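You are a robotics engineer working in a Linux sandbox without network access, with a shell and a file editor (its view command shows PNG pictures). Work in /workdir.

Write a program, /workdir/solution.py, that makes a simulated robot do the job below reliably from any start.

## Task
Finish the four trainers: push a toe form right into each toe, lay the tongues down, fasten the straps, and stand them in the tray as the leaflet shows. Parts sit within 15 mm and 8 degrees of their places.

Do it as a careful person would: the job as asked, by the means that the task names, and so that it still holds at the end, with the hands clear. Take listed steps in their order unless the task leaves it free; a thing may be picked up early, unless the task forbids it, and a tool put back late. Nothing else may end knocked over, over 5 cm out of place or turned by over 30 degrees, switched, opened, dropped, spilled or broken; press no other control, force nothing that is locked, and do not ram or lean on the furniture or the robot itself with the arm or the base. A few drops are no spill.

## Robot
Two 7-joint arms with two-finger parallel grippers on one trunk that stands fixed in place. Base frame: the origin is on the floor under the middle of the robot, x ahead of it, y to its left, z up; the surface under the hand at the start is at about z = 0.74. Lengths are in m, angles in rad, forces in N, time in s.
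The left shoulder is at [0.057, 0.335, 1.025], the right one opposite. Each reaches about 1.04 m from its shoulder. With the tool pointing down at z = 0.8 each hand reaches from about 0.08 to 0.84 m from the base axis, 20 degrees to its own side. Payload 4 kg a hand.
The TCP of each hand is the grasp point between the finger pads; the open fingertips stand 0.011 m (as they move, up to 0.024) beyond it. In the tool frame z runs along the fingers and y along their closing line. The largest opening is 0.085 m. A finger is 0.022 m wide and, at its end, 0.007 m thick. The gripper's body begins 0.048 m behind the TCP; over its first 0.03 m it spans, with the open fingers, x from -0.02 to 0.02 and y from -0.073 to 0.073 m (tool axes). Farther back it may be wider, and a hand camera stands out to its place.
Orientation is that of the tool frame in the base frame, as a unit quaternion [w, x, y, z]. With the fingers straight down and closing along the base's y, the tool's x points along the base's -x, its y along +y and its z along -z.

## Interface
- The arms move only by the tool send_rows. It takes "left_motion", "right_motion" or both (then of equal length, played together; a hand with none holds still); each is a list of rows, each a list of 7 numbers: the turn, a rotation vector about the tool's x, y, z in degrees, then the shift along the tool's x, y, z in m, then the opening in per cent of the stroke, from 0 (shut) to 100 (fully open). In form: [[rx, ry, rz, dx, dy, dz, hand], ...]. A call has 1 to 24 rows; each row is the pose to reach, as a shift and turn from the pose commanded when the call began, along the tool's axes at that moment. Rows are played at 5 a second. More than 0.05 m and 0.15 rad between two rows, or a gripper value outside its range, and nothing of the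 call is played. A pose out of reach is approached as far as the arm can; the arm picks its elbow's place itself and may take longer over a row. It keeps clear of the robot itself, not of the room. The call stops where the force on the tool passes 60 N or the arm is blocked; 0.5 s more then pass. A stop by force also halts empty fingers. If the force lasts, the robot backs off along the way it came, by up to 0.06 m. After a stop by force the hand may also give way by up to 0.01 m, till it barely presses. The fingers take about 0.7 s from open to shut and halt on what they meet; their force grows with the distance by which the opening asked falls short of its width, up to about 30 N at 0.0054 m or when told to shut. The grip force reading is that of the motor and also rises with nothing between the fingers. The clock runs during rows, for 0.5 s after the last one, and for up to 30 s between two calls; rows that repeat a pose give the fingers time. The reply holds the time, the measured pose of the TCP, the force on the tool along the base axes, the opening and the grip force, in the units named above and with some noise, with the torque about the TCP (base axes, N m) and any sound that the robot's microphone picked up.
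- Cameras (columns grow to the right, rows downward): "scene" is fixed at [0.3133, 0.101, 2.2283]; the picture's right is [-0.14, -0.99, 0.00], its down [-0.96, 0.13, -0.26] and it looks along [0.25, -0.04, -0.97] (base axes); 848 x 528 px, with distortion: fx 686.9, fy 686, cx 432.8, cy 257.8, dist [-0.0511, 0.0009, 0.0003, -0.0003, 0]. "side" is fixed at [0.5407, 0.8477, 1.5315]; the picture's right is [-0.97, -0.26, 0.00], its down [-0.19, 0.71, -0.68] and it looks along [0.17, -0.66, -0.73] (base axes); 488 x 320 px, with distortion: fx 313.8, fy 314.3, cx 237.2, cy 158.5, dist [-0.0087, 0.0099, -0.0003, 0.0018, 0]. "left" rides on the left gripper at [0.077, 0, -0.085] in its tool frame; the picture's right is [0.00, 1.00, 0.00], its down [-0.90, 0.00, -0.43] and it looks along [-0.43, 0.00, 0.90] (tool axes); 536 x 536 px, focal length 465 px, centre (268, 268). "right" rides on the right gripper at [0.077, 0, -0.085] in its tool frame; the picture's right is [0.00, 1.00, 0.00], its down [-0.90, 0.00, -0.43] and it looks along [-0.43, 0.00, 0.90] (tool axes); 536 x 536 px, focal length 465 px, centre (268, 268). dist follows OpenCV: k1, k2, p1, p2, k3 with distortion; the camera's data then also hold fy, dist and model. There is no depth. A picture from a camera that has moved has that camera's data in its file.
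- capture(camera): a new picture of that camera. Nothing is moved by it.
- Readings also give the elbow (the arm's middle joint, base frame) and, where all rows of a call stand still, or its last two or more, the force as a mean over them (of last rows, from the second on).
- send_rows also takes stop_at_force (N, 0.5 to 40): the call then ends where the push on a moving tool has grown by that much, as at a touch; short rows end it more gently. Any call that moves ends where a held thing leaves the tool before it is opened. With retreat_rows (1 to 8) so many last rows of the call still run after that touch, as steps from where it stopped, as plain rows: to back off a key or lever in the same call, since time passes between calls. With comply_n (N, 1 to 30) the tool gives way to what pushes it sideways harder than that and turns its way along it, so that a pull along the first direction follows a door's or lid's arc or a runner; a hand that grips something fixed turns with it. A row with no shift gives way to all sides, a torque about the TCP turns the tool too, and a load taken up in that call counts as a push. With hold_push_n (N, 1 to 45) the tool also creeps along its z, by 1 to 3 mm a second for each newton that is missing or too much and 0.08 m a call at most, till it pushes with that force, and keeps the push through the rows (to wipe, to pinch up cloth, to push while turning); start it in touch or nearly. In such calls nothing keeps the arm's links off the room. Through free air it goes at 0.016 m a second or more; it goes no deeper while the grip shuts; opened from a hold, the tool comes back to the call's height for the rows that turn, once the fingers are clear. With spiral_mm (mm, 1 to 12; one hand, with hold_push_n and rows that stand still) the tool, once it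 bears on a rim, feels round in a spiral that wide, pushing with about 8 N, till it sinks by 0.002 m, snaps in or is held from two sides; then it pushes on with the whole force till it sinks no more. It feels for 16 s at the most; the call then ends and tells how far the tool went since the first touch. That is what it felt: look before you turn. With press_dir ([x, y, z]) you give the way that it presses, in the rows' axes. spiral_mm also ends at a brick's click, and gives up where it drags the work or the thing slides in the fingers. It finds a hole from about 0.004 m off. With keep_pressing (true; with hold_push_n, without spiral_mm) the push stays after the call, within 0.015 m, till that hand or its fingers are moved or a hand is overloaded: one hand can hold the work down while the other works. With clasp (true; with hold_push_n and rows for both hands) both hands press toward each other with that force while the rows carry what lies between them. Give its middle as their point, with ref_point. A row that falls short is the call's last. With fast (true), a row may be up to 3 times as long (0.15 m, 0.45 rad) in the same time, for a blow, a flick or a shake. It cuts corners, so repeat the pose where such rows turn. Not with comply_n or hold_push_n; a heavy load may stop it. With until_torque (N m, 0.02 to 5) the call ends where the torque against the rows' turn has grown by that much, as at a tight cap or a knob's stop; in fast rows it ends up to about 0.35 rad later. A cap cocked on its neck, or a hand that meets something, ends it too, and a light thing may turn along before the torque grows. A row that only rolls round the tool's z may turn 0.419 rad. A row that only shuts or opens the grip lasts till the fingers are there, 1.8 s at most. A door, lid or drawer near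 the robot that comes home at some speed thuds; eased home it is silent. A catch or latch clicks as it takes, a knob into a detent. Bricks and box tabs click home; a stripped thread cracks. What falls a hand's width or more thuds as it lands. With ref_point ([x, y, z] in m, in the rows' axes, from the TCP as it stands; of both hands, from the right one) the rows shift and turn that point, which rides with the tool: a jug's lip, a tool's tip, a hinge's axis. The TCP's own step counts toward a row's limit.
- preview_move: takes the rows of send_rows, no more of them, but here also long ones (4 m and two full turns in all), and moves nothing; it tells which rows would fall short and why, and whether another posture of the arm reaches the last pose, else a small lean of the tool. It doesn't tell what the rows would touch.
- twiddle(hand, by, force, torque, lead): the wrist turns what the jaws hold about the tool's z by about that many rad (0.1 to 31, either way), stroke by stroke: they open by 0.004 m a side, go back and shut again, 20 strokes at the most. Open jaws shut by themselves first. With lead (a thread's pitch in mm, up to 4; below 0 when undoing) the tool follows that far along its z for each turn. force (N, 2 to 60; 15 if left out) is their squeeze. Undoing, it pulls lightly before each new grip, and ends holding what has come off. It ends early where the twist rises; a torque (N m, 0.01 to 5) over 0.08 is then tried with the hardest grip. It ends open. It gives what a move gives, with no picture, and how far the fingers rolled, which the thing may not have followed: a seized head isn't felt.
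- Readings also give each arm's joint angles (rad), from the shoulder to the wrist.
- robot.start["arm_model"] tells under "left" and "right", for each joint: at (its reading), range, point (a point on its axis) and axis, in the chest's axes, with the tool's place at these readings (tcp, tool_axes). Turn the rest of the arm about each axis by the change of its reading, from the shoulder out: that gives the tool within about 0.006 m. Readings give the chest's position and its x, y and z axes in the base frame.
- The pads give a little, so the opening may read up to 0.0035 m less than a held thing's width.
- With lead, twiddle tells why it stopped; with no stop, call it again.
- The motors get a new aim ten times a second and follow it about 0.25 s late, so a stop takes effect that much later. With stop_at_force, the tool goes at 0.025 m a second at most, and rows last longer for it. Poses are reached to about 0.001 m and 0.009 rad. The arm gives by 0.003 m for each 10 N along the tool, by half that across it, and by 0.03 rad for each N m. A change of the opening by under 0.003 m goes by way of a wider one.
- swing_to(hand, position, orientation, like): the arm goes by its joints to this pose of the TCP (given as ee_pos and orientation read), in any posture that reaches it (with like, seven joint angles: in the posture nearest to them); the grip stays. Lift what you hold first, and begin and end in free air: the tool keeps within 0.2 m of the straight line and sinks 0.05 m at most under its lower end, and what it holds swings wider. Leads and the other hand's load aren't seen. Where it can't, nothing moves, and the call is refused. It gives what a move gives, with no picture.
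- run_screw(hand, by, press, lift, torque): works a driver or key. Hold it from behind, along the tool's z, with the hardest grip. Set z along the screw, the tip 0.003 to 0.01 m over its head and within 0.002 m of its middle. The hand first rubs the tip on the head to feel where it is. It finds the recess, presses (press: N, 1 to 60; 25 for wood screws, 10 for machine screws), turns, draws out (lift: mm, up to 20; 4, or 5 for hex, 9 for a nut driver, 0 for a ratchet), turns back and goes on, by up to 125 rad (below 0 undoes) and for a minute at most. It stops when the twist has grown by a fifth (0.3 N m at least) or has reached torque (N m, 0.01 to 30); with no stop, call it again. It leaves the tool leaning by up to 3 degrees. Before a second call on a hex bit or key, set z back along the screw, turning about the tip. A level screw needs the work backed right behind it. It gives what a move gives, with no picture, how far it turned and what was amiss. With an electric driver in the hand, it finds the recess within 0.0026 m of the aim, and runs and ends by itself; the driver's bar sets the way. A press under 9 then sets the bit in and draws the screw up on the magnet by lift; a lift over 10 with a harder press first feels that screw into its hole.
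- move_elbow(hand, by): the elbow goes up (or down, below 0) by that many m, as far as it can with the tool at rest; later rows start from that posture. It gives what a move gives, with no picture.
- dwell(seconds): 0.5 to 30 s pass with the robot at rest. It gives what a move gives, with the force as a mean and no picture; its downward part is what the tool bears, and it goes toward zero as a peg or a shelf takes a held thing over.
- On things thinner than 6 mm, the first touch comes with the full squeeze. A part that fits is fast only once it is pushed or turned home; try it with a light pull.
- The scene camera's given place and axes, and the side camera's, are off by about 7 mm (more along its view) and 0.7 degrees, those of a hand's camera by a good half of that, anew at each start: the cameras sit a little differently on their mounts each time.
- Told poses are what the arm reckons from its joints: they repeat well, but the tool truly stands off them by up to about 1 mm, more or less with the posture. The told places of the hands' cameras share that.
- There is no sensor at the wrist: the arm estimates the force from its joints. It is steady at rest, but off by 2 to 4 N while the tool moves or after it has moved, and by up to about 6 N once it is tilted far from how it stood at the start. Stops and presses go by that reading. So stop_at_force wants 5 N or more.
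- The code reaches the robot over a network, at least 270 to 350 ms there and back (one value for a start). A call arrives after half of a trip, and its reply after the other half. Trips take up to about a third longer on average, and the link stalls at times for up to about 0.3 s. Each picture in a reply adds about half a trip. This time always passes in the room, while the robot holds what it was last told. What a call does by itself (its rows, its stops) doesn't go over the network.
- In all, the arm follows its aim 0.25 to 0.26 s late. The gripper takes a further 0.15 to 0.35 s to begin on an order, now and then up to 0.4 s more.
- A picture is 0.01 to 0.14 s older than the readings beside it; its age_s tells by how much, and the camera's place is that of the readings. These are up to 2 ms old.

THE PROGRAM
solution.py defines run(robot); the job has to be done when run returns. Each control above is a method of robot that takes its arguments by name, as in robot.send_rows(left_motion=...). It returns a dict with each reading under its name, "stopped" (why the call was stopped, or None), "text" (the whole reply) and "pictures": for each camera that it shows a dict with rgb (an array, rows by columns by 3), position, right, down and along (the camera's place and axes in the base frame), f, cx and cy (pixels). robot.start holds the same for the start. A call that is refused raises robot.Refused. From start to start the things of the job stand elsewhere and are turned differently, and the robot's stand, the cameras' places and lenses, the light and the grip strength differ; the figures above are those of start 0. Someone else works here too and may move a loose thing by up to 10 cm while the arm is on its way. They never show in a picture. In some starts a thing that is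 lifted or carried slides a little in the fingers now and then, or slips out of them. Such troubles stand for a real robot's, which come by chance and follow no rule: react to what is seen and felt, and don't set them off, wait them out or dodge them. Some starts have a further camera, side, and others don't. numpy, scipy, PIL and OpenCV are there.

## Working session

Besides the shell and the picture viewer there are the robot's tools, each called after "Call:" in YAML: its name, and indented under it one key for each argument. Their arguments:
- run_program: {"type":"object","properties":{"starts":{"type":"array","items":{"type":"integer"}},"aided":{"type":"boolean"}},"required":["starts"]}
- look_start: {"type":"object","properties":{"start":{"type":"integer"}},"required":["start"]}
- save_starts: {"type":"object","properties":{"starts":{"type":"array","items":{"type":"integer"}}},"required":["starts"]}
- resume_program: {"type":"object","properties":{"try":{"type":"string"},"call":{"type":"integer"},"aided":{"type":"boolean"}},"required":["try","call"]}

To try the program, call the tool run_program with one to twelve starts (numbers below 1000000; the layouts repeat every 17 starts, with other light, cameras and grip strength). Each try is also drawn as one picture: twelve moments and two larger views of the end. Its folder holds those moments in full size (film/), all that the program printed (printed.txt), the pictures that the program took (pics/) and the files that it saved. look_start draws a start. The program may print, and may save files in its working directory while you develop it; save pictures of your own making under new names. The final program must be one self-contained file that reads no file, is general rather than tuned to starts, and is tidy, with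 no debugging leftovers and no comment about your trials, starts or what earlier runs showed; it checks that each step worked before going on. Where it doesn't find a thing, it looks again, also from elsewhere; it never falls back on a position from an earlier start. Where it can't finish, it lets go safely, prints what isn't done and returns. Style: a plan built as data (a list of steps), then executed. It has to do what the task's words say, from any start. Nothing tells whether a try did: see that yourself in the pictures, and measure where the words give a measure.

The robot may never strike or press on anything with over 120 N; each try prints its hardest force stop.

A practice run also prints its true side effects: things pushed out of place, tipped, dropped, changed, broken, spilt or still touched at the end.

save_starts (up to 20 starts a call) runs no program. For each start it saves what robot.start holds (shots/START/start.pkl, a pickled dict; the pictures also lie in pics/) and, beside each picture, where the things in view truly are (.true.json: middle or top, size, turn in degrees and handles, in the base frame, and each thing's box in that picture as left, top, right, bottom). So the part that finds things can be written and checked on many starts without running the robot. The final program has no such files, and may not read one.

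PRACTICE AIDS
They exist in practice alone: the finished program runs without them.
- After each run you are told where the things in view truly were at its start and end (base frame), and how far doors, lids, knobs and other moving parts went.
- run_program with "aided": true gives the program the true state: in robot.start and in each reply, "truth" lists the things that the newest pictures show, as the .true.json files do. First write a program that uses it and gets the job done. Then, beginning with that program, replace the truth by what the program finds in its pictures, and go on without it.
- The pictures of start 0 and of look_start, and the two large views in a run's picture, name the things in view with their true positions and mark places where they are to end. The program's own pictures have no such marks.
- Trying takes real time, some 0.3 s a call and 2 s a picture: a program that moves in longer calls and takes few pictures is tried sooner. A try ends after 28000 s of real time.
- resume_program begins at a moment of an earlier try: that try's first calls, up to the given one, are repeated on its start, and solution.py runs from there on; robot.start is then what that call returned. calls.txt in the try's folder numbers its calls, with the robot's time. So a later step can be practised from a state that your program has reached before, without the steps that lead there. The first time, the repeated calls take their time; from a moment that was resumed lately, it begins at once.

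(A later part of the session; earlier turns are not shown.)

```bash
cd /workdir && for s in 102 128 133; do echo == $s; awk '/^STEER/{p=1} /^DROP|put_form_in/{p=0} p' runs/032_start$s/printed.txt | grep -vE "state|TRUE MOVE" | sed -E 's/.*\(([-0-9.,]+)\) z.* form/ (\1)/; s/ +/ /g; s/\. / /g; s/\.\]/]/g' | sed -z 's/\n (/ (/g' | cut -c1-260; done
```

```text
== 102
STEER -1 -> 21 gap 0.022 z 54 x -7 k 0.8
LOG IndexError('list index out of range')
LOG IndexError('list index out of range') (0.0,0.0,0.0) [50 -1 43] t1 y0 22
LOG IndexError('list index out of range') (1.0,0.0,0.0) [51 -1 43] t1 y0 22
LOG IndexError('list index out of range') (0.0,1.0,0.0) [51 -1 43] t1 y1 22
LOG IndexError('list index out of range') (-1.0,-8.0,1.0) [49 5 43] t1 y-6 22
LOG IndexError('list index out of range') (16.0,-10.0,1.0) [50 5 43] t1 y-6 21
LOG IndexError('list index out of range') (0.9,-0.4,0.6) [50 -1 43] t1 y0
STEER -1 -> -3 gap 0.024 z 55 x -8 k 0.8
LOG IndexError('list index out of range')
LOG IndexError('list index out of range') (1.0,0.0,0.0) [50 -1 43] t1 y0 24
LOG IndexError('list index out of range') (1.0,0.0,0.0) [50 -1 43] t1 y0 24
LOG IndexError('list index out of range') (-2.0,1.0,0.0) [49 0 43] t1 y0 24
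LOG IndexError('list index out of range') (-2.0,1.0,0.0) [49 0 43] t1 y0 24
LOG IndexError('list index out of range') (0.0,1.0,0.0) [50 -1 43] t1 y0 24
LOG IndexError('list index out of range')
RESULT tail 0
STEER 0 -> -21 gap 0.022 z 54 x -7 k 0.8
LOG IndexError('list index out of range')
LOG IndexError('list index out of range') (0.0,0.0,0.0) [49 -1 43] t1 y0 22
LOG IndexError('list index out of range') (1.0,0.0,0.0) [49 -1 43] t1 y0 22
LOG IndexError('list index out of range') (-1.0,0.0,0.0) [49 -1 43] t1 y0 22
LOG IndexError('list index out of range') (-2.0,8.0,-2.0) [49 -5 43] t3 y4 22
LOG IndexError('list index out of range') (14.0,13.0,-2.0) [49 -4 43] t1 y4 22
LOG IndexError('list index out of range') (1.1,-0.2,-0.3) [49 -1 43] t1 y-2
STEER 1 -> 3 gap 0.024 z 52 x -6 k 0.8
LOG IndexError('list index out of range')
 #106 send_rows stopped in row 12 (left hand): the force on the tool changed by as much as was asked; the commanded pose now lies on the row's line, as far along as the tool got [-0.1, 0.6, 1.7]
LOG IndexError('list index out of range') (0.0,0.0,0.0) [48 -1 43] t1 y-2 24
LOG IndexError('list index out of range') (0.0,0.0,0.0) [48 -1 43] t1 y-2 24
LOG IndexError('list index out of range') (-3.0,0.0,1.0) [48 -0 43] t1 y-1 24
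LOG IndexError('list index out of range') (-4.0,0.0,1.0) [47 1 43] t1 y-1 24
LOG IndexError('list index out of range') (1.0,0.0,1.0) [48 -0 43] t1 y-2 24
LOG IndexError('list index out of range')
RESULT tail 2
STEER 2 -> 21 gap 0.022 z 54 x -7 k 0.8
LOG IndexError('list index out of range')
LOG IndexError('list index out of range') (1.0,0.0,0.0) [48 -0 43] t1 y-2 22
LOG IndexError('list index out of range') (1.0,0.0,0.0) [48 -0 43] t1 y-2 22
LOG IndexError('list index out of range') (-1.0,-1.0,1.0) [47 1 43] t1 y-1 22
LOG IndexError('list index out of range') (-1.0,-8.0,1.0) [48 5 43] t1 y-6 22
 #120 send_rows stopped in row 4 (left hand): the force on the tool changed by as much as was asked; the commanded pose now lies on the row's line, as far along as the tool got [0.2, 1.2, 0.8]
LOG IndexError('list index out of range') (15.0,-10.0,2.0) [47 5 43] t1 y-6 22
LOG IndexError('list index out of range') (0.5,0.2,-0.1) [48 -0 43] t1 y-1
STEER 1 -> -3 gap 0.02 z 56 x -6 k 0
LOG IndexError('list index out of range')
LOG IndexError('list index out of range') (0.0,0.0,0.0) [47 0 43] t1 y-1 20
LOG IndexError('list index out of range') (0.0,0.0,0.0) [47 0 43] t1 y-1 20
LOG IndexError('list index out of range') (0.0,0.0,0.0) [47 0 43] t1 y-1 20
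LOG IndexError('list index out of range') (0.0,1.0,0.0) [48 -0 43] t1 y0 20
LOG IndexError('list index out of range') (0.0,1.0,0.0) [47 0 43] t1 y0 20
LOG IndexError('list index out of range')
RESULT tail 0
== 128
STEER -1 -> 21 gap 0.022 z 54 x -7 k 0.8
LOG IndexError('list index out of range')
LOG IndexError('list index out of range') (1.0,0.0,0.0) [51 -1 43] t1 y1 22
LOG IndexError('list index out of range') (1.0,0.0,-1.0) [51 -2 43] t1 y0 22
LOG IndexError('list index out of range') (0.0,1.0,-1.0) [51 -1 43] t1 y0 22
LOG IndexError('list index out of range') (-2.0,-6.0,0.0) [51 6 43] t1 y-6 22
LOG IndexError('list index out of range') (14.0,-11.0,0.0) [51 5 43] t1 y-6 22
LOG IndexError('list index out of range') (-1.5,0.1,0.2) [50 1 43] t1 y-1
STEER 2 -> -3 gap 0.024 z 55 x -8 k 0.8
LOG IndexError('list index out of range')
 #95 send_rows stopped in row 11 (left hand): the force on the tool changed by as much as was asked; the commanded pose now lies on the row's line, as far along as the tool got [0.6, -0.9, 0.2]
LOG IndexError('list index out of range') (0.0,0.0,0.0) [50 0 43] t1 y-1 24
LOG IndexError('list index out of range') (0.0,0.0,0.0) [50 0 43] t1 y-1 24
LOG IndexError('list index out of range') (-2.0,0.0,0.0) [50 0 43] t1 y-1 24
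LOG IndexError('list index out of range') (-2.0,2.0,-1.0) [50 0 43] t1 y-2 24
LOG IndexError('list index out of range') (0.0,2.0,-1.0) [50 0 43] t1 y-1 24
LOG IndexError('list index out of range')
RESULT tail 2
STEER 2 -> -21 gap 0.022 z 54 x -7 k 0.8
LOG IndexError('list index out of range')
LOG IndexError('list index out of range') (0.0,0.0,0.0) [49 0 43] t1 y-2 22
LOG IndexError('list index out of range') (0.0,0.0,0.0) [49 0 43] t1 y-2 22
LOG IndexError('list index out of range') (-1.0,0.0,1.0) [49 1 43] t1 y-1 22
LOG IndexError('list index out of range') (-1.0,9.0,0.0) [49 -5 43] t1 y4 22
 #109 send_rows stopped in row 4 (left hand): the force on the tool changed by as much as was asked; the commanded pose now lies on the row's line, as far along as the tool got [0.7, 0.1, 0.9]
LOG IndexError('list index out of range') (14.0,14.0,-1.0) [49 -4 43] t1 y4 22
LOG IndexError('list index out of range') (-1.6,-0.8,0.4) [49 -1 43] t1 y-1
STEER 0 -> 3 gap 0.024 z 52 x -6 k 0.8
LOG IndexError('list index out of range')
LOG IndexError('list index out of range') (1.0,0.0,0.0) [49 -1 43] t1 y-1 24
LOG IndexError('list index out of range') (1.0,0.0,0.0) [49 -1 43] t1 y-1 24
LOG IndexError('list index out of range') (-3.0,1.0,0.0) [48 0 43] t1 y-1 24
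LOG IndexError('list index out of range') (-3.0,1.0,0.0) [48 0 43] t1 y-1 24
LOG IndexError('list index out of range') (0.0,0.0,0.0) [48 0 43] t1 y-2 24
LOG IndexError('list index out of range')
RESULT tail 1
STEER 1 -> 21 gap 0.022 z 54 x -7 k 0.8
LOG IndexError('list index out of range')
LOG IndexError('list index out of range') (1.0,0.0,0.0) [48 0 43] t1 y-1 22
LOG IndexError('list index out of range') (1.0,0.0,0.0) [48 0 43] t1 y-1 22
LOG IndexError('list index out of range') (-1.0,0.0,0.0) [48 0 43] t1 y-1 22
LOG IndexError('list index out of range') (-2.0,-6.0,1.0) [49 6 43] t1 y-6 22
 #132 send_rows stopped in row 4 (left hand): the force on the tool changed by as much as was asked; the commanded pose now lies on the row's line, as far along as the tool got [3.3, -0.7, 0.5]
LOG IndexError('list index out of range') (13.0,-11.0,1.0) [48 5 43] t1 y-6 22
LOG IndexError('list index out of range') (-0.9,-1.2,-0.6) [47 -0 43] t1 y1
STEER -1 -> -3 gap 0.02 z 56 x -6 k 0
LOG IndexError('list index out of range')
LOG IndexError('list index out of range') (0.0,0.0,0.0) [47 -0 43] t1 y1 19
LOG IndexError('list index out of range') (0.0,1.0,0.0) [47 1 43] t1 y1 20
LOG IndexError('list index out of range') (0.0,1.0,0.0) [47 1 43] t1 y2 20
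LOG IndexError('list index out of range') (0.0,1.0,0.0) [47 1 43] t1 y2 19
LOG IndexError('list index out of range') (0.0,2.0,0.0) [47 1 43] t1 y2 20
LOG IndexError('list index out of range')
RESULT tail -2
== 133
STEER 2 -> 21 gap 0.022 z 54 x -7 k 0.8
LOG IndexError('list index out of range')
LOG IndexError('list index out of range') (0.0,0.0,0.0) [50 1 43] t1 y-1 21
LOG IndexError('list index out of range') (0.0,0.0,0.0) [50 1 43] t1 y-1 22
LOG IndexError('list index out of range') (0.0,0.0,0.0) [51 1 43] t1 y-1 22
LOG IndexError('list index out of range') (-2.0,-7.0,1.0) [49 5 43] t1 y-6 21
LOG IndexError('list index out of range') (16.0,-11.0,1.0) [49 5 43] t1 y-6 21
LOG IndexError('list index out of range') (1.0,-0.9,0.5) [49 -0 43] t1 y1
STEER -1 -> -3 gap 0.024 z 55 x -8 k 0.8
LOG IndexError('list index out of range')
LOG IndexError('list index out of range') (0.0,0.0,0.0) [49 -0 43] t1 y1 23
LOG IndexError('list index out of range') (0.0,0.0,-1.0) [48 -1 43] t1 y0 24
LOG IndexError('list index out of range') (-1.0,1.0,-1.0) [49 -1 43] t1 y0 24
LOG IndexError('list index out of range') (-1.0,2.0,-1.0) [49 -0 43] t1 y0 24
LOG IndexError('list index out of range') (-1.0,2.0,-1.0) [48 -0 43] t1 y0 24
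LOG IndexError('list index out of range')
RESULT tail -1
STEER -1 -> -21 gap 0.022 z 54 x -7 k 0.8
LOG IndexError('list index out of range')
LOG IndexError('list index out of range') (0.0,0.0,0.0) [48 -1 43] t1 y0 21
LOG IndexError('list index out of range') (0.0,0.0,0.0) [48 -1 43] t1 y0 22
LOG IndexError('list index out of range') (0.0,1.0,-1.0) [49 -2 43] t1 y0 22
LOG IndexError('list index out of range') (-1.0,9.0,-2.0) [49 -6 44] t3 y4 21
LOG IndexError('list index out of range') (15.0,13.0,-2.0) [49 -4 43] t1 y4 21
LOG IndexError('list index out of range') (1.0,-0.9,-0.5) [49 -1 43] t1 y-2
STEER 1 -> 3 gap 0.024 z 52 x -6 k 0.8
LOG IndexError('list index out of range')
 #146 send_rows stopped in row 11 (left hand): the force on the tool changed by as much as was asked; the commanded pose now lies on the row's line, as far along as the tool got [-0.2, 0.3, 0.7]
LOG IndexError('list index out of range') (0.0,0.0,0.0) [49 -1 43] t1 y-2 24
LOG IndexError('list index out of range') (0.0,0.0,0.0) [49 -1 43] t1 y-2 24
LOG IndexError('list index out of range') (-2.0,0.0,1.0) [49 0 43] t1 y-1 24
LOG IndexError('list index out of range') (-3.0,0.0,1.0) [48 1 43] t1 y-2 24
LOG IndexError('list index out of range') (0.0,0.0,1.0) [48 1 43] t1 y-1 24
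LOG IndexError('list index out of range')
RESULT tail 2
STEER 2 -> 21 gap 0.022 z 54 x -7 k 0.8
LOG IndexError('list index out of range')
LOG IndexError('list index out of range') (0.0,0.0,0.0) [47 0 43] t1 y-2 22
LOG IndexError('list index out of range') (1.0,0.0,0.0) [48 0 43] t1 y-2 22
LOG IndexError('list index out of range') (-1.0,-1.0,1.0) [47 1 43] t1 y-1 22
LOG IndexError('list index out of range') (-2.0,-7.0,1.0) [47 5 43] t1 y-6 22
LOG IndexError('list index out of range') (15.0,-10.0,1.0) [48 5 43] t1 y-7 22
LOG IndexError('list index out of range') (1.0,-1.3,0.3) [48 -1 43] t1 y0
STEER -1 -> -3 gap 0.02 z 56 x -6 k 0
LOG IndexError('list index out of range')
LOG IndexError('list index out of range') (0.0,1.0,0.0) [48 0 43] t1 y0 20
LOG IndexError('list index out of range') (0.0,1.0,0.0) [48 0 43] t1 y0 20
LOG IndexError('list index out of range') (0.0,1.0,0.0) [48 0 43] t1 y0 20
LOG IndexError('list index out of range') (-1.0,2.0,-1.0) [48 -1 43] t1 y0 20
LOG IndexError('list index out of range') (0.0,2.0,-1.0) [48 -1 43] t1 y0 20
LOG IndexError('list index out of range')
RESULT tail -1
```

```bash
cd /workdir && wc -l src/*.py && cp -r src src_v7 && cat src/1_geometry.py src/2_*.py
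```

```text
  138 src/1_geometry.py
  149 src/2_shapes.py
  428 src/3_vision.py
  185 src/4_arms.py
  225 src/5_planner.py
  256 src/6_motions.py
   80 src/7_bench.py
  496 src/8_worker.py
   59 src/9_plan.py
 2016 total
"""Finish four trainers: toe forms in, tongues down, straps fastened, then into the tray.

The hand cameras find the things by fitting their known shapes to the pictures. Each motion is
chosen from a family of tool poses that is checked for reach and for room, and each step of the
plan is checked by sight before the next one begins.

Poses are 4x4 matrices in metres, angles are in degrees. A thing's own frame has its origin under
its middle, x toward its toe or nose and z up; shapes are given in that frame in millimetres.
"""
import heapq
import itertools
import math
from collections import Counter
from contextlib import suppress
from dataclasses import dataclass, replace
from functools import lru_cache, partial

import cv2
import numpy as np
from scipy.optimize import least_squares
from scipy.spatial import cKDTree
from scipy.spatial.transform import Rotation

HANDS = ("left", "right")
TABLE_Z = 0.74
FULL_GAP = 0.085


class Setback(Exception):
    """Something did not work; the step it belongs to may be tried again."""


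# ---------------------------------------------------------------------------------- geometry

def mm(*values):
    return np.array(values, float) / 1000


def turn(axis, degrees):
    c, s = math.cos(math.radians(degrees)), math.sin(math.radians(degrees))
    i, j = {"x": (1, 2), "y": (2, 0), "z": (0, 1)}[axis]
    matrix = np.eye(3)
    matrix[i, i], matrix[i, j], matrix[j, i], matrix[j, j] = c, -s, s, c
    return matrix


def pose(position=(0, 0, 0), rotation=None):
    matrix = np.eye(4)
    matrix[:3, 3] = position
    if rotation is not None:
        matrix[:3, :3] = rotation
    return matrix


def level(x, y, yaw, z=0.0):
    return pose((x, y, z), turn("z", yaw))


def heading(frame):
    return math.degrees(math.atan2(frame[1, 0], frame[0, 0]))


def wrapped(degrees):
    return (degrees + 180) % 360 - 180


def inverse(frame):
    return pose(-frame[:3, :3].T @ frame[:3, 3], frame[:3, :3].T)


def carry(frame, points):
    return np.asarray(points) @ frame[:3, :3].T + frame[:3, 3]


def shifted(frame, x=0.0, y=0.0, z=0.0):
    return pose((x, y, z)) @ frame


def apart(a, b):
    """Level distance and difference of heading between two poses."""
    return math.dist(a[:2, 3], b[:2, 3]), abs(wrapped(heading(a) - heading(b)))


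def aim(yaw=0.0, pitch=0.0, roll=0.0, spin=0.0):
    """Tool rotation: fingers down and camera ahead, then leaning ahead and to the left."""
    lean = turn("z", yaw) @ turn("x", roll) @ turn("y", -pitch)
    return lean @ turn("z", spin) @ np.diag([1.0, -1.0, -1.0])


def subdivided(start, goals, step, degrees=7.5):
    """Poses after start that lead through the goals in steps no larger than those given."""
    poses = []
    for goal in goals:
        shift = goal[:3, 3] - start[:3, 3]
        twist = Rotation.from_matrix(start[:3, :3].T @ goal[:3, :3]).as_rotvec()
        count = max(1, math.ceil(np.linalg.norm(shift) / step),
                    math.ceil(math.degrees(np.linalg.norm(twist)) / degrees))
        shares = np.arange(1, count + 1)[:, None] / count
        turns = Rotation.from_rotvec(shares * twist).as_matrix()
        poses += [pose(start[:3, 3] + share * shift, start[:3, :3] @ part)
                  for share, part in zip(shares, turns)]
        start = goal
    return poses


def ring(half, z=None):
    """Closed outline in metres from its left half in millimetres."""
    left = np.array([row if z is None else (*row, z) for row in half], float) / 1000
    return np.vstack([left, left[::-1] * (1, -1, 1)])


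def resampled(line, count):
    run = np.r_[0, np.cumsum(np.linalg.norm(np.diff(line, axis=0), axis=1))]
    marks = np.linspace(0, run[-1], count)
    return np.column_stack([np.interp(marks, run, column) for column in line.T])


def skin(*lines, spacing=0.008):
    """Points on the surface that spans the given lines."""
    length = max(np.linalg.norm(np.diff(line, axis=0), axis=1).sum() for line in lines)
    lines = [resampled(line, math.ceil(length / spacing) + 1) for line in lines]
    points = [lines[0]]
    for lower, upper in zip(lines, lines[1:]):
        points += [np.linspace(a, b, math.ceil(math.dist(a, b) / spacing) + 1)[1:]
                   for a, b in zip(lower, upper)]
    return np.vstack(points)


def corners(boxes):
    """Corner points of boxes given as rows (x0, x1, y0, y1, z0, z1)."""
    picks = list(itertools.product((0, 1), (2, 3), (4, 5)))
    return np.asarray(boxes)[:, picks]


def ramp(value, low, high):
    return np.clip((value - low) / (high - low), 0, 1)


# ------------------------------------------------------------------------------------ shapes

SOLE = [(-113, 0), (-110, 15), (-100, 29), (-85, 37), (-65, 38), (-40, 38), (-10, 40), (20, 42),
        (50, 43), (80, 38), (100, 30), (114, 17), (121, 0)]
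UPPER = [(-103, 0), (-98, 16), (-80, 28), (-50, 34), (-20, 38), (20, 39), (50, 38), (80, 32),
         (100, 22), (113, 0)]
COLLAR = [(-113, 0, 102), (-109, 11, 101), (-97, 19, 96), (-80, 23, 86), (-60, 28, 81),
          (-45, 31, 85), (-30, 33, 88), (-10, 33, 81), (10, 30, 73), (24, 17, 69), (30, 0, 68)]
OPENING = [(-104, 0, 102), (-100, 9, 99), (-80, 15, 86), (-60, 19, 81), (-45, 22, 85),
           (-30, 25, 88), (-10, 26, 80), (5, 22, 73), (18, 14, 68), (24, 0, 66)]
INSOLE = [(-100, 0), (-98, 16), (-80, 26), (-50, 27), (-20, 28), (20, 33), (100, 30)]
TOE_MESH = [(68, 0, 57), (66, 11, 56), (58, 20, 56), (50, 26, 54), (70, 25, 51), (90, 19, 49),
            (102, 10, 48), (106, 0, 48)]
TONGUE = [(0, 0, 0), (-8, 22, 3), (-11, 27, 30), (-10, 27, 50), (-7, 16, 66), (-3, 0, 73)]
STRAP_OPEN = [(38, 62), (54, 80), (65, 111), (84, 130), (85, 150), (70, 173)]
STRAP_SHUT = [(39, 62), (34, 80), (20, 92), (0, 96), (-20, 92), (-34, 80), (-40, 60)]
FORM_SECTIONS = [(-57.5, 15.3, 39.2), (-45, 21.1, 38.8), (-30, 25.4, 37.7), (-15, 29.3, 36),
                 (0, 30.1, 33.5), (15, 29.8, 30.4), (30, 27.9, 26.8), (42, 23.3, 22.5),
                 (50, 17.5, 17.5), (55, 10.1, 10.4), (57.5, 5.1, 1.3)]
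FORM_ARCHES = [np.array([mm(x, width * math.cos(t), height * abs(math.sin(t)) ** 1.22)
                         for t in np.linspace(0, math.pi, 11)])
               for x, width, height in FORM_SECTIONS]
WAIST = 0.048  # the opening at which a form is held
WAIST_HEIGHT = 0.016  # just under its shoulders, which keep it from sliding out
FORK = 0.038  # the opening that fits round a form's rear without squeezing it
FORM_SPREAD = 47  # mm from its middle at which a form bears on the table, on the whole
TRAY_HALF = mm(131, 212)
TRAY_HEIGHT = 0.024
TRAY_FLOOR = 0.005
BAY_WIDTH = 0.104


def disc(x, z, radius):
    angles = np.linspace(0, 2 * math.pi, 12, endpoint=False)
    return np.array([mm(x + radius * math.cos(t), radius * math.sin(t), z) for t in angles])


def rectangle(half_x, half_y, z):
    return np.array([(-half_x, -half_y, z), (half_x, -half_y, z), (half_x, half_y, z),
                     (-half_x, half_y, z), (-half_x, -half_y, z)])


def tongue_outline(down):
    return carry(pose(mm(31, 0, 68), turn("y", -60 if down else 0)), ring(TONGUE))


def strap_edges(side, shut):
    bends = STRAP_SHUT if shut else STRAP_OPEN
    return [np.array([mm(x, side * y, z) for y, z in bends]) for x in (-8, 14)]


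@lru_cache(maxsize=None)
def shoe_surface(side, tongue_down, strapped):
    tongue = tongue_outline(tongue_down)
    half = len(tongue) // 2
    return np.vstack([skin(ring(SOLE, 3), ring(SOLE, 27), ring(UPPER, 45), ring(COLLAR)),
                      skin(tongue[:half], tongue[[0, half]], tongue[half:][::-1]),
                      skin(*strap_edges(side, strapped))])


@dataclass(eq=False)
class Thing:
    pose: np.ndarray

    def cloud(self):
        return carry(self.pose, self.surface)

    def __str__(self):
        return type(self).__name__.lower()


@dataclass
class Seat:
    """How a form sits in a shoe."""

    shortfall: float = math.inf  # mm by which it is short of the toe
    skew: float = 0.0  # mm by which its sticker lies left of the middle
    standing: bool = False  # still nose down between the collars


@dataclass(eq=False)
class Shoe(Thing):
    colour: str
    side: int  # where the strap is hinged: +1 (its left) on a right shoe, -1 on a left shoe
    seat: Seat = None
    tongue_down: bool = False
    strapped: bool = False

    @property
    def filled(self):
        return bool(self.seat) and self.seat.shortfall < 4.5 and abs(self.seat.skew) < 5.5

    @property
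    def surface(self):
        return shoe_surface(self.side, self.tongue_down, self.strapped)

    def __str__(self):
        return f"{self.colour} {'right' if self.side > 0 else 'left'} trainer"


class Form(Thing):
    surface = skin(*FORM_ARCHES)


class Tray(Thing):
    """Its x runs along the bays, away from the wall that is labelled for the heels."""

    surface = np.vstack(
        [skin(rectangle(*TRAY_HALF, 0.008), rectangle(*TRAY_HALF, TRAY_HEIGHT),
              rectangle(*(TRAY_HALF - 0.004), TRAY_HEIGHT))]
        + [skin(np.array([(x, k * BAY_WIDTH, 0.012) for x in (-TRAY_HALF[0], TRAY_HALF[0])]))
           for k in (-1, 0, 1)])

    def bay(self, number):
        """Middle of a bay's floor, counted from the left as seen from the heel side."""
        return self.pose @ pose((0, (1.5 - number) * BAY_WIDTH, TRAY_FLOOR))

    def holds(self, point):
        return bool(np.all(np.abs(carry(inverse(self.pose), point)[:2]) < TRAY_HALF))


class Leaflet(Thing):
    """A card folded like a tent; its origin is the middle of its front edge."""

    edges = [mm((x, -210, z), (x, 210, z)) for x, z in ((0, 0), (170, 235), (220, 0))]
    surface = skin(*edges, spacing=0.012)


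def finger_reach(gap):
    """How far the fingertips stand beyond the TCP; they swing forward as they close."""
    return 0.011 + 0.95 * (math.sqrt(0.05715 ** 2 - (gap / 2 - 0.005) ** 2) - 0.0431)


def hand_boxes(gap):
    """The half y > 0 of the hand as boxes in the tool frame, from the fingertip to the wrist."""
    h, tip, wide = 500 * gap, 1000 * finger_reach(gap), gap / FULL_GAP
    return mm((-11, 11, h, h + 8, tip - 10, tip),
              (-11, 11, h, h + 14, tip - 40, tip - 10),
              (-14, 14, h, h + 22, tip - 46, tip - 38),
              (-20, 20, h, h + 31, tip - 60, tip - 45),
              (-20, 20, 0, 46 + 27 * wide, tip - 75, tip - 60),
              (-20, 20, 0, 62 + 11 * wide, -95, tip - 75),
              (-38, 38, 0, 42, -165, -65),
              (30, 100, 0, 24, -120, -80),
              (-60, -30, 0, 20, -120, -84),
              (40, 95, 0, 45, -168, -140),
              (-48, 48, 0, 48, -350, -140))
```

```bash
cd /workdir && cat src/3_*.py
```

```text
# ------------------------------------------------------------------------------------ vision

CAMERA_MOUNT = pose((0.077, 0, -0.085), turn("y", -25.5) @ turn("z", 90))
TABLE_TINT = np.float32([0.62, 1.0, 0.78])

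# For each kind of patch in a thing's outline: how well each class of pixel speaks for it.
PATCHES = {
    "around": {},
    "leather": {"white": 1, "grey": 0.2, "blue": 0.5, "green": 0.5, "table": -1, "dark": -1},
    "blue": {"blue": 2, "table": -1, "dark": -1},
    "green": {"green": 2, "table": -0.5, "dark": -1},
    "lining": {"white": 0.5, "grey": 0.5, "table": -0.5, "dark": -0.3},
    "black": {"dark": 1, "white": -1, "grey": -1, "table": -1, "blue": -1, "green": -1},
    "gloss": {"dark": 1, "white": -1, "grey": 0.3, "table": -0.5, "blue": -1, "green": -1},
    "sticker": {"white": 2, "grey": 1, "dark": -2},
    "tongue": {"white": 0.8, "grey": 0.4, "blue": 0.8, "green": 0.8, "table": -0.5},
    "strap": {"white": 0.5, "grey": 0.1, "table": -0.5, "dark": -0.5},
    "plain": {"white": 1, "grey": 1, "table": -1, "dark": -1},
    "shaded": {"white": 1, "grey": 1, "table": -1, "dark": -0.2},
}
PATCH_CODES = {name: code for code, name in enumerate(PATCHES, 1)}


@lru_cache(maxsize=None)
def shoe_patches(colour, side, tongue_down, strapped):
    rear, front = strap_edges(side, strapped)
    parts = [("leather", np.vstack([ring(SOLE, 3), ring(SOLE, 27), ring(UPPER, 45)]), "hull"),
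             ("leather", np.vstack([ring(UPPER, 45), ring(COLLAR)]), "hull"),
             (colour, ring(TOE_MESH), "outline"),
             ("lining", ring(OPENING), "outline"),
             ("black", ring(INSOLE, 24), "lining"),
             ("sticker", disc(-60, 24, 10), "black"),
             ("tongue", tongue_outline(tongue_down), "hull")]
    parts += [("strap", np.vstack([rear[i:i + 2], front[i:i + 2]]), "hull")
              for i in range(len(rear) - 1)]
    toe_inward = level(0, 0, 1.15 * side)
    return [(kind, carry(toe_inward, points), manner) for kind, points, manner in parts]


def patches(thing):
    """How a thing looks: (kind, points, how it is drawn or what it shows through), in order."""
    if isinstance(thing, Shoe):
        return shoe_patches(thing.colour, thing.side, thing.tongue_down, thing.strapped)
    if isinstance(thing, Form):
        shell = np.vstack(FORM_ARCHES)
        return [("around", shell * (1.2, 1.35, 1), "hull"), ("black", shell, "hull"),
                ("gloss", shell * (0.8, 0.55, 0.6) + mm(-4, 0, 12), "hull"),
                ("sticker", disc(-31, 37.5, 8), "outline")]
    if isinstance(thing, Tray):
        body = np.vstack([rectangle(*TRAY_HALF, TRAY_HEIGHT), rectangle(*(TRAY_HALF - 0.003), 0)])
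        return [("around", body * (1.1, 1.06, 1), "hull"), ("shaded", body, "hull")]
    return [("plain", np.vstack(thing.edges), "hull")]


def classify(rgb):
    """Soft classes of the pixels; the table's own green serves to even out light and cast."""
    image = cv2.GaussianBlur(rgb.astype(np.float32), (0, 0), 1.0) + 8
    red, green, blue = np.log(image).transpose(2, 0, 1)
    cloth = (2 * green - red - blue > 0.55) & (green - blue > 0.15) & (image[..., 1] > 70)
    unclipped = ramp(image.min(2), 250, 228)
    reference = np.median(image[cloth], 0) if cloth.mean() > 0.01 else 150 * TABLE_TINT
    image *= TABLE_TINT / reference
    red, green, blue = np.log(image).transpose(2, 0, 1)
    over_red, over_blue = green - red, green - blue
    cloth = (cloth & (image[..., 1] > 0.6) & (over_blue > 0.17)).astype(np.float32)
    light = ((cv2.blur(cloth * image[..., 1], (201, 201)) + 0.02)
             / (cv2.blur(cloth, (201, 201)) + 0.02))
    bright = image[..., 1] / light
    speckle = cv2.getStructuringElement(cv2.MORPH_ELLIPSE, (7, 7))
    dark = ramp(cv2.morphologyEx(bright, cv2.MORPH_OPEN, speckle), 0.62, 0.44)
    tinted = ramp(over_red, 0.17, 0.33) * (1 - dark) * unclipped
    table = tinted * ramp(over_blue - 0.25 * over_red, -0.02, 0.05)
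    mesh = ramp(over_blue, -0.10, -0.20) * (1 - dark - tinted) * unclipped
    plain = 1 - dark - tinted - mesh
    white = plain * ramp(bright, 1.0, 1.35)
    return {"dark": dark, "table": table, "green": tinted - table, "blue": mesh,
            "white": white, "grey": plain - white,
            "dyed": ramp(np.abs(np.maximum(green, blue) - red), 0.2, 0.35) * unclipped}, bright


def tool_of(shot):
    told = pose(shot["position"], np.column_stack([shot[k] for k in ("right", "down", "along")]))
    return told @ inverse(CAMERA_MOUNT)


def sight_pads(shots):
    """Points on the edges of the open pads (tool frame) and the directions in which they show."""
    tip, half = finger_reach(FULL_GAP), FULL_GAP / 2
    edges = [((-0.007, half, tip), (0.007, half, tip), -1),
             ((-0.011, half, tip - 0.005), (-0.011, half, tip - 0.028), -1),
             ((0.011, half + 0.0013, tip - 0.005), (0.011, half + 0.0013, tip - 0.022), 1)]
    spots = np.vstack([np.linspace(a, b, 16) * (1, s, 1) for a, b, _ in edges for s in (1, -1)])
    brighter = np.repeat([way * s for _, _, way in edges for s in (1, -1)], 16)
    greys = [np.log(shot["rgb"].astype(np.float32).mean(2) + 8) for shot in shots]
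    focus, centre = shots[0]["f"], np.array([shots[0]["cx"], shots[0]["cy"]]) - 0.5

    def directions(changes):
        seen = carry(inverse(CAMERA_MOUNT), spots) - changes[:, None, :3]
        roll = changes[:, None, 3:] / 0.06 * (1, -1)
        return (seen[..., :2] + roll * seen[..., 1::-1]) / seen[..., 2:]

    best = np.zeros(4)
    for step, count, rolls, blur in ((0.0012, 15, 0, 3), (0.0004, 4, 4, 1.5), (0.0001, 4, 4, 1)):
        slope = np.median([np.gradient(cv2.GaussianBlur(grey, (0, 0), blur), axis=1) * blur
                           for grey in greys], 0)
        span = range(-count, count + 1)
        grid = best + step * np.array(list(itertools.product(span, span, span,
                                                             range(-rolls, rolls + 1))))
        slopes = (cv2.remap(slope, np.float32(directions(part) * focus + centre), None,
                            cv2.INTER_LINEAR) for part in np.array_split(grid, 30))
        best = grid[np.hstack([np.tanh(4 * brighter * part).mean(1) for part in slopes]).argmax()]
    return spots, directions(best[None])[0]


def matched_rays(shots):
    """For each pair of pictures: both tool poses and the rays to the features that they share."""
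    sift, matcher = cv2.SIFT_create(contrastThreshold=0.02), cv2.BFMatcher()
    marked = []
    for shot in shots:
        marks, traits = sift.detectAndCompute(cv2.cvtColor(shot["rgb"], cv2.COLOR_RGB2GRAY), None)
        if len(marks) > 10:
            plane = (np.array([m.pt for m in marks]) + 0.25 - (shot["cx"], shot["cy"])) / shot["f"]
            marked.append((tool_of(shot), np.column_stack([plane, np.ones(len(marks))]), traits))
    pairs = []
    for (tool_a, rays_a, traits_a), (tool_b, rays_b, traits_b) in itertools.combinations(marked, 2):
        sure = [(first.queryIdx, first.trainIdx)
                for first, second in matcher.knnMatch(traits_a, traits_b, k=2)
                if first.distance < 0.7 * second.distance]
        if len(sure) > 10 and math.dist(tool_a[:3, 3], tool_b[:3, 3]) > 0.05:
            in_a, in_b = np.array(sure).T
            pairs.append((tool_a, tool_b, rays_a[in_a], rays_b[in_b]))
    return pairs


def calibrate_mount(shots):
    """The camera's true pose on the hand: the pads show where they are and shared rays meet."""
    spots, shown = sight_pads(shots)
    pairs, focus = matched_rays(shots), shots[0]["f"]

    def mount(change):
        return CAMERA_MOUNT @ pose(change[:3], Rotation.from_rotvec(change[3:]).as_matrix())

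    def misfit(change):
        seen = carry(inverse(mount(change)), spots)
        errors = [focus * (seen[:, :2] / seen[:, 2:] - shown).ravel(), change[3:] / 0.02]
        for tool_a, tool_b, rays_a, rays_b in pairs:
            link = inverse(tool_a @ mount(change)) @ tool_b @ mount(change)
            normals = np.cross(link[:3, 3], rays_b @ link[:3, :3].T)
            errors.append(focus * (normals * rays_a).sum(1) / np.linalg.norm(normals, axis=1))
        return np.concatenate(errors)

    change = np.zeros(6)
    for tolerance in (8.0, 2.0, 0.6):
        change = least_squares(misfit, change, loss="cauchy", f_scale=tolerance, x_scale=0.005).x
    return mount(change)


class Picture:
    """A hand camera's picture, with the parts that the hand itself hides masked."""

    def __init__(self, shot, mount, gap):
        self.tool = tool_of(shot)
        self.camera = self.tool @ mount
        self.focus, self.centre = shot["f"], np.array([shot["cx"], shot["cy"]]) - 0.5
        self.classes, self.bright = classify(shot["rgb"])
        self.size = self.bright.shape
        hidden = np.zeros(self.size, np.uint8)
        for box, side in itertools.product(corners(hand_boxes(gap)[:4]), (1, -1)):
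            self.fill(hidden, carry(self.tool, box * (1, side, 1)), 1)
        self.free = cv2.dilate(hidden, np.ones((13, 13))) == 0
        self.evidence = np.stack([np.zeros(self.size, np.float32)] + [
            sum((weight * self.classes[name] for name, weight in weights.items()),
                np.zeros(self.size, np.float32)) for weights in PATCHES.values()])

    def project(self, points):
        seen = carry(inverse(self.camera), points)
        return seen[..., :2] / np.maximum(seen[..., 2:], 0.02) * self.focus + self.centre

    def ground(self, pixel, height):
        """Where a pixel's ray is at that height over the table."""
        ray = self.camera[:3, :3] @ np.r_[(pixel - self.centre) / self.focus, 1]
        return self.camera[:3, 3] + ray * (TABLE_Z + height - self.camera[2, 3]) / min(ray[2], -0.05)

    def sample(self, image, points):
        """The image at a grid of points, and which of them are in plain view."""
        u, v = np.float32(self.project(points)).transpose(2, 0, 1)
        return (cv2.remap(image, u, v, cv2.INTER_LINEAR),
                cv2.remap(np.float32(self.free), u, v, cv2.INTER_LINEAR) > 0.99)

    def fill(self, canvas, points, code, hull=True):
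        outline = np.int32(np.round(self.project(points) * 16))
        cv2.fillPoly(canvas, [cv2.convexHull(outline) if hull else outline], code, shift=4)

    def draw(self, thing):
        canvas = np.zeros(self.size, np.uint8)
        for kind, points, manner in patches(thing):
            points = carry(thing.pose, points)
            if manner in PATCH_CODES:
                layer = np.zeros_like(canvas)
                self.fill(layer, points, PATCH_CODES[manner])
                canvas[(layer == canvas) & (layer > 0)] = PATCH_CODES[kind]
            else:
                self.fill(canvas, points, PATCH_CODES[kind], manner == "hull")
        return canvas

    def besides(self, things):
        """Mask of what is hidden neither by the hand nor by these things."""
        covered = np.zeros(self.size, np.uint8)
        for thing in things:
            covered |= self.draw(thing) > PATCH_CODES["around"]
        return self.free & (cv2.dilate(covered, np.ones((5, 5))) == 0)

    def score(self, thing, mask):
        canvas = (self.draw(thing) * mask).ravel()
        pixels = np.flatnonzero(canvas)
        return float(self.evidence.reshape(len(self.evidence), -1)[canvas[pixels], pixels].sum())

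    def pixel_area(self, place):
        return (carry(inverse(self.camera), place)[2] / self.focus) ** 2

    def in_view(self, thing, mask):
        u, v = np.float32(self.project(thing.cloud()[None, ::5])).transpose(2, 0, 1)
        return float(cv2.remap(np.float32(mask), u, v, cv2.INTER_NEAREST).mean())

    def blobs(self, image, mask, height, least_area):
        """Middles of the blobs of a class that cover at least that area, largest first."""
        solid = cv2.morphologyEx(np.uint8((image > 0.5) & mask), cv2.MORPH_OPEN, np.ones((7, 7)))
        _, _, stats, middles = cv2.connectedComponentsWithStats(solid)
        found = []
        for pixels, middle in zip(stats[1:, cv2.CC_STAT_AREA], middles[1:]):
            place = self.ground(middle, height)
            area = pixels * self.pixel_area(place)
            if area > least_area:
                found.append((area, place))
        return [place for _, place in sorted(found, key=lambda entry: -entry[0])]


def likeness(thing, picture, mask):
    """From 0 to 1: how well the least convincing visible patch of a thing matches."""
    if isinstance(thing, Shoe):
        tests = [(thing.colour, thing.colour), ("black", "dark"),
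                 ("leather", "white", "grey", thing.colour)]
    elif isinstance(thing, Form):
        tests = [("black", "dark"), ("around", "table", "grey", "white")]
    else:
        tests = [("shaded", "white", "grey", "dark"), ("around", "table", "dark")]
    canvas, shares = picture.draw(thing) * mask, []
    for kind, *names in tests:
        patch = canvas == PATCH_CODES[kind]
        if patch.sum() * picture.pixel_area(thing.pose[:3, 3]) > 0.0008:
            shares.append(sum(picture.classes[name][patch].mean() for name in names))
    return min(shares, default=0.0)


def slide_on_table(x, y, swing):
    return level(x, y, math.degrees(swing))


def fit(thing, views, first=0.008, last=0.0004, change=slide_on_table):
    """Move a copy of a thing till it best explains the views (picture, mask); with its score."""
    lever = 0.6 * np.abs(thing.surface).max()
    moves = [np.array(move) * sign for sign in (1, -1)
             for move in ((1, 0, 0), (0, 1, 0), (0, 0, 1), (0, 0.7, 0.7), (0, 0.7, -0.7))]

    def score(candidate):
        return sum(picture.score(candidate, mask) for picture, mask in views)

    best, step = score(thing), first
    for _ in range(60):
        before = best
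        for x, y, swing in np.array(moves) * step:
            candidate = replace(thing, pose=thing.pose @ change(x, y, swing / lever))
            value = score(candidate)
            if value > best:
                best, thing = value, candidate
        if best == before:
            step /= 2
            if step < last:
                break
    return best, thing


def best_fit(guesses, views, keep=2, first=0.008):
    guesses = sorted(guesses, key=lambda guess: -sum(p.score(guess, mask) for p, mask in views))
    rough = [fit(guess, views, first, 0.002) for guess in guesses[:keep]]
    return fit(max(rough, key=lambda entry: entry[0])[1], views, 0.001)[1]


def poses_around(place, offset, turns, z=TABLE_Z):
    """Poses of every heading that put a thing's point (offset, 0) at a place."""
    return [level(*place[:2], yaw, z) @ pose((-offset, 0, 0)) for yaw in turns]


def find_shoes(picture, kinds, others=()):
    """Upright shoes in a picture, each a copy of that one of the kinds which it resembles most."""
    found = []
    for colour in sorted({kind.colour for kind in kinds}):
        for toe in picture.blobs(picture.classes[colour], picture.besides(others), 0.052, 0.0008):
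            mask = picture.besides([*others, *found])
            guesses = [replace(kind, pose=frame) for kind in kinds if kind.colour == colour
                       for frame in poses_around(toe, 0.081, range(0, 360, 12))]
            shoe = best_fit(guesses, [(picture, mask)], keep=3)
            if picture.in_view(shoe, mask) > 0.55 and likeness(shoe, picture, mask) > 0.6:
                found.append(shoe)
    return found


def find_forms(picture, tray, others=()):
    found = []
    for middle in picture.blobs(picture.classes["dark"], picture.besides(others), 0.02, 0.0014):
        floor = TABLE_Z + (TRAY_FLOOR if tray and tray.holds(middle) else 0)
        for _ in range(2):
            mask = picture.besides([*others, *found])
            guesses = [Form(frame) for frame in poses_around(middle, 0, range(0, 360, 20), floor)]
            form = best_fit(guesses, [(picture, mask)], keep=3, first=0.016)
            form = best_fit([form, Form(form.pose @ level(0, 0, 180))], [(picture, mask)])
            if picture.in_view(form, mask) < 0.6 or likeness(form, picture, mask) < 0.72:
                break
            found.append(form)
    return found


def plain_blobs(views, height, least_area):
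    return [middle for picture, mask in views for middle in picture.blobs(
        picture.classes["grey"] + picture.classes["white"], mask, height, least_area)]


def find_tray(pictures, others):
    views = [(picture, picture.besides(others)) for picture in pictures]
    guesses = [Tray(frame) for middle in plain_blobs(views, TRAY_HEIGHT, 0.02)
               for frame in poses_around(middle, 0, range(-90, 90, 15))]
    guesses = [guess for guess in guesses if any(p.in_view(guess, p.free) > 0.6 for p in pictures)]
    if guesses:
        tray = best_fit(guesses, views, keep=3, first=0.032)
        if any(picture.in_view(tray, picture.free) > 0.6 and likeness(tray, picture, mask) > 0.75
               for picture, mask in views):
            return tray
    return None


def find_leaflet(pictures, table, others):
    views = [(picture, picture.besides(others)) for picture in pictures]
    guesses = [Leaflet(frame) for middle in plain_blobs(views, 0.055, 0.015)
               if table.right < middle[1] < table.left and middle[0] > table.front
               for frame in poses_around(middle, 0.04, (-15, 0, 15))]
    return best_fit(guesses, views, first=0.032) if guesses else None


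@dataclass
class Table:
    front: float
    right: float
    left: float

    def bears(self, points):
        x, y = points[:, 0], points[:, 1]
        return x.min() > self.front + 0.01 and y.min() > self.right and y.max() < self.left


def find_table(pictures):
    """The table's edges: where its green ends, seen from above, with a drop in brightness."""
    step = 0.002
    xs, ys = np.arange(0.3, 1.05, step), np.arange(-1.0, 1.0, step)
    grid = np.stack(np.meshgrid(xs, ys, TABLE_Z, indexing="ij"), -1)[:, :, 0]
    layers = [picture.sample(picture.classes["table"] * np.minimum(picture.bright, 1) ** 2, grid)
              for picture in pictures]
    cloth = np.max([values * seen for values, seen in layers], 0)

    def span(profile, places):
        inside = np.flatnonzero(profile > 0.65)
        if not len(inside):
            raise Setback("the table is not in view")
        return places[inside[0]], places[inside[-1]]

    return Table(span(np.percentile(cloth, 92, axis=1), xs)[0],
                 *span(np.percentile(cloth, 85, axis=0), ys))


def label_contrast(picture, tray):
    """How much brighter the middle of the tray's heel wall is than the rest; None if unseen."""
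    ys, zs = np.arange(-0.09, 0.091, 0.003), np.arange(0.003, 0.018, 0.001)
    wall = np.stack(np.meshgrid(0.002 - TRAY_HALF[0], ys, zs, indexing="ij"), -1)[0]
    values, seen = picture.sample(picture.bright, carry(tray.pose, wall))
    if seen.mean() < 0.95:
        return None
    columns = values.mean(1)
    return float(np.median(columns[np.abs(ys) < 0.04]) / np.median(columns[np.abs(ys) > 0.052]))


def lattice(xs, ys, z):
    return np.stack(np.meshgrid(xs, ys, z, indexing="ij"), -1)[:, :, 0] / 1000


def form_seat(picture, shoe):
    """How the form sits in a shoe, told by its sticker; None if only the plain insole shows."""
    def brightness(points):
        return picture.sample(picture.bright, carry(shoe.pose, points))[0]

    def find_disc(places, radius):
        places = places.reshape(-1, 3)
        inside, outside = (ramp(brightness(places[:, None] + disc(0, 0, size)), 0.35, 0.6)
                           for size in (0.8 * radius, 1.3 * radius))
        contrasts = inside.mean(1) - outside[:, 2:-1].mean(1)
        return places[contrasts.argmax()], contrasts.max()

    sticker, contrast = find_disc(lattice(range(-52, 25), range(-16, 17), 61.5), 8)
    if contrast > 0.55:
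        along = brightness(sticker + lattice(range(-9, 10), range(-5, 6), 0)).max(1)
        foreshortened = sticker[0] < 0.008 and (along > 0.6 * along.max()).sum() < 10
        return Seat(standing=True) if foreshortened else Seat(19 - 1000 * sticker[0], 1000 * sticker[1])
    front = brightness(lattice(range(-30, 12), range(-9, 10), 50))
    if np.std(front - cv2.GaussianBlur(front, (0, 0), 4)) < 0.025:
        return None
    insole_label = find_disc(lattice(range(-67, -53), range(-6, 7), 24), 9.8)[1]
    return Seat(standing=insole_label > 0.8)


def closures(picture, shoe):
    """Whether a shoe's tongue lies down and its strap runs across it, as seen from above."""
    def dyed(*lines):
        points = carry(shoe.pose, skin(*lines, spacing=0.002))
        return picture.sample(picture.classes["dyed"], points[None])[0].mean()

    tongue = dyed(*(mm((x, -15, z), (x, 15, z)) for x, z in ((-13, 93), (-23, 99))))
    uncovered = dyed(*(mm(*((x, shoe.side * y, z) for y, z in STRAP_SHUT[2:6])) for x in (-3, 7)))
    return bool(tongue > 0.4), bool(tongue > 0.4 and uncovered < 0.1)
```

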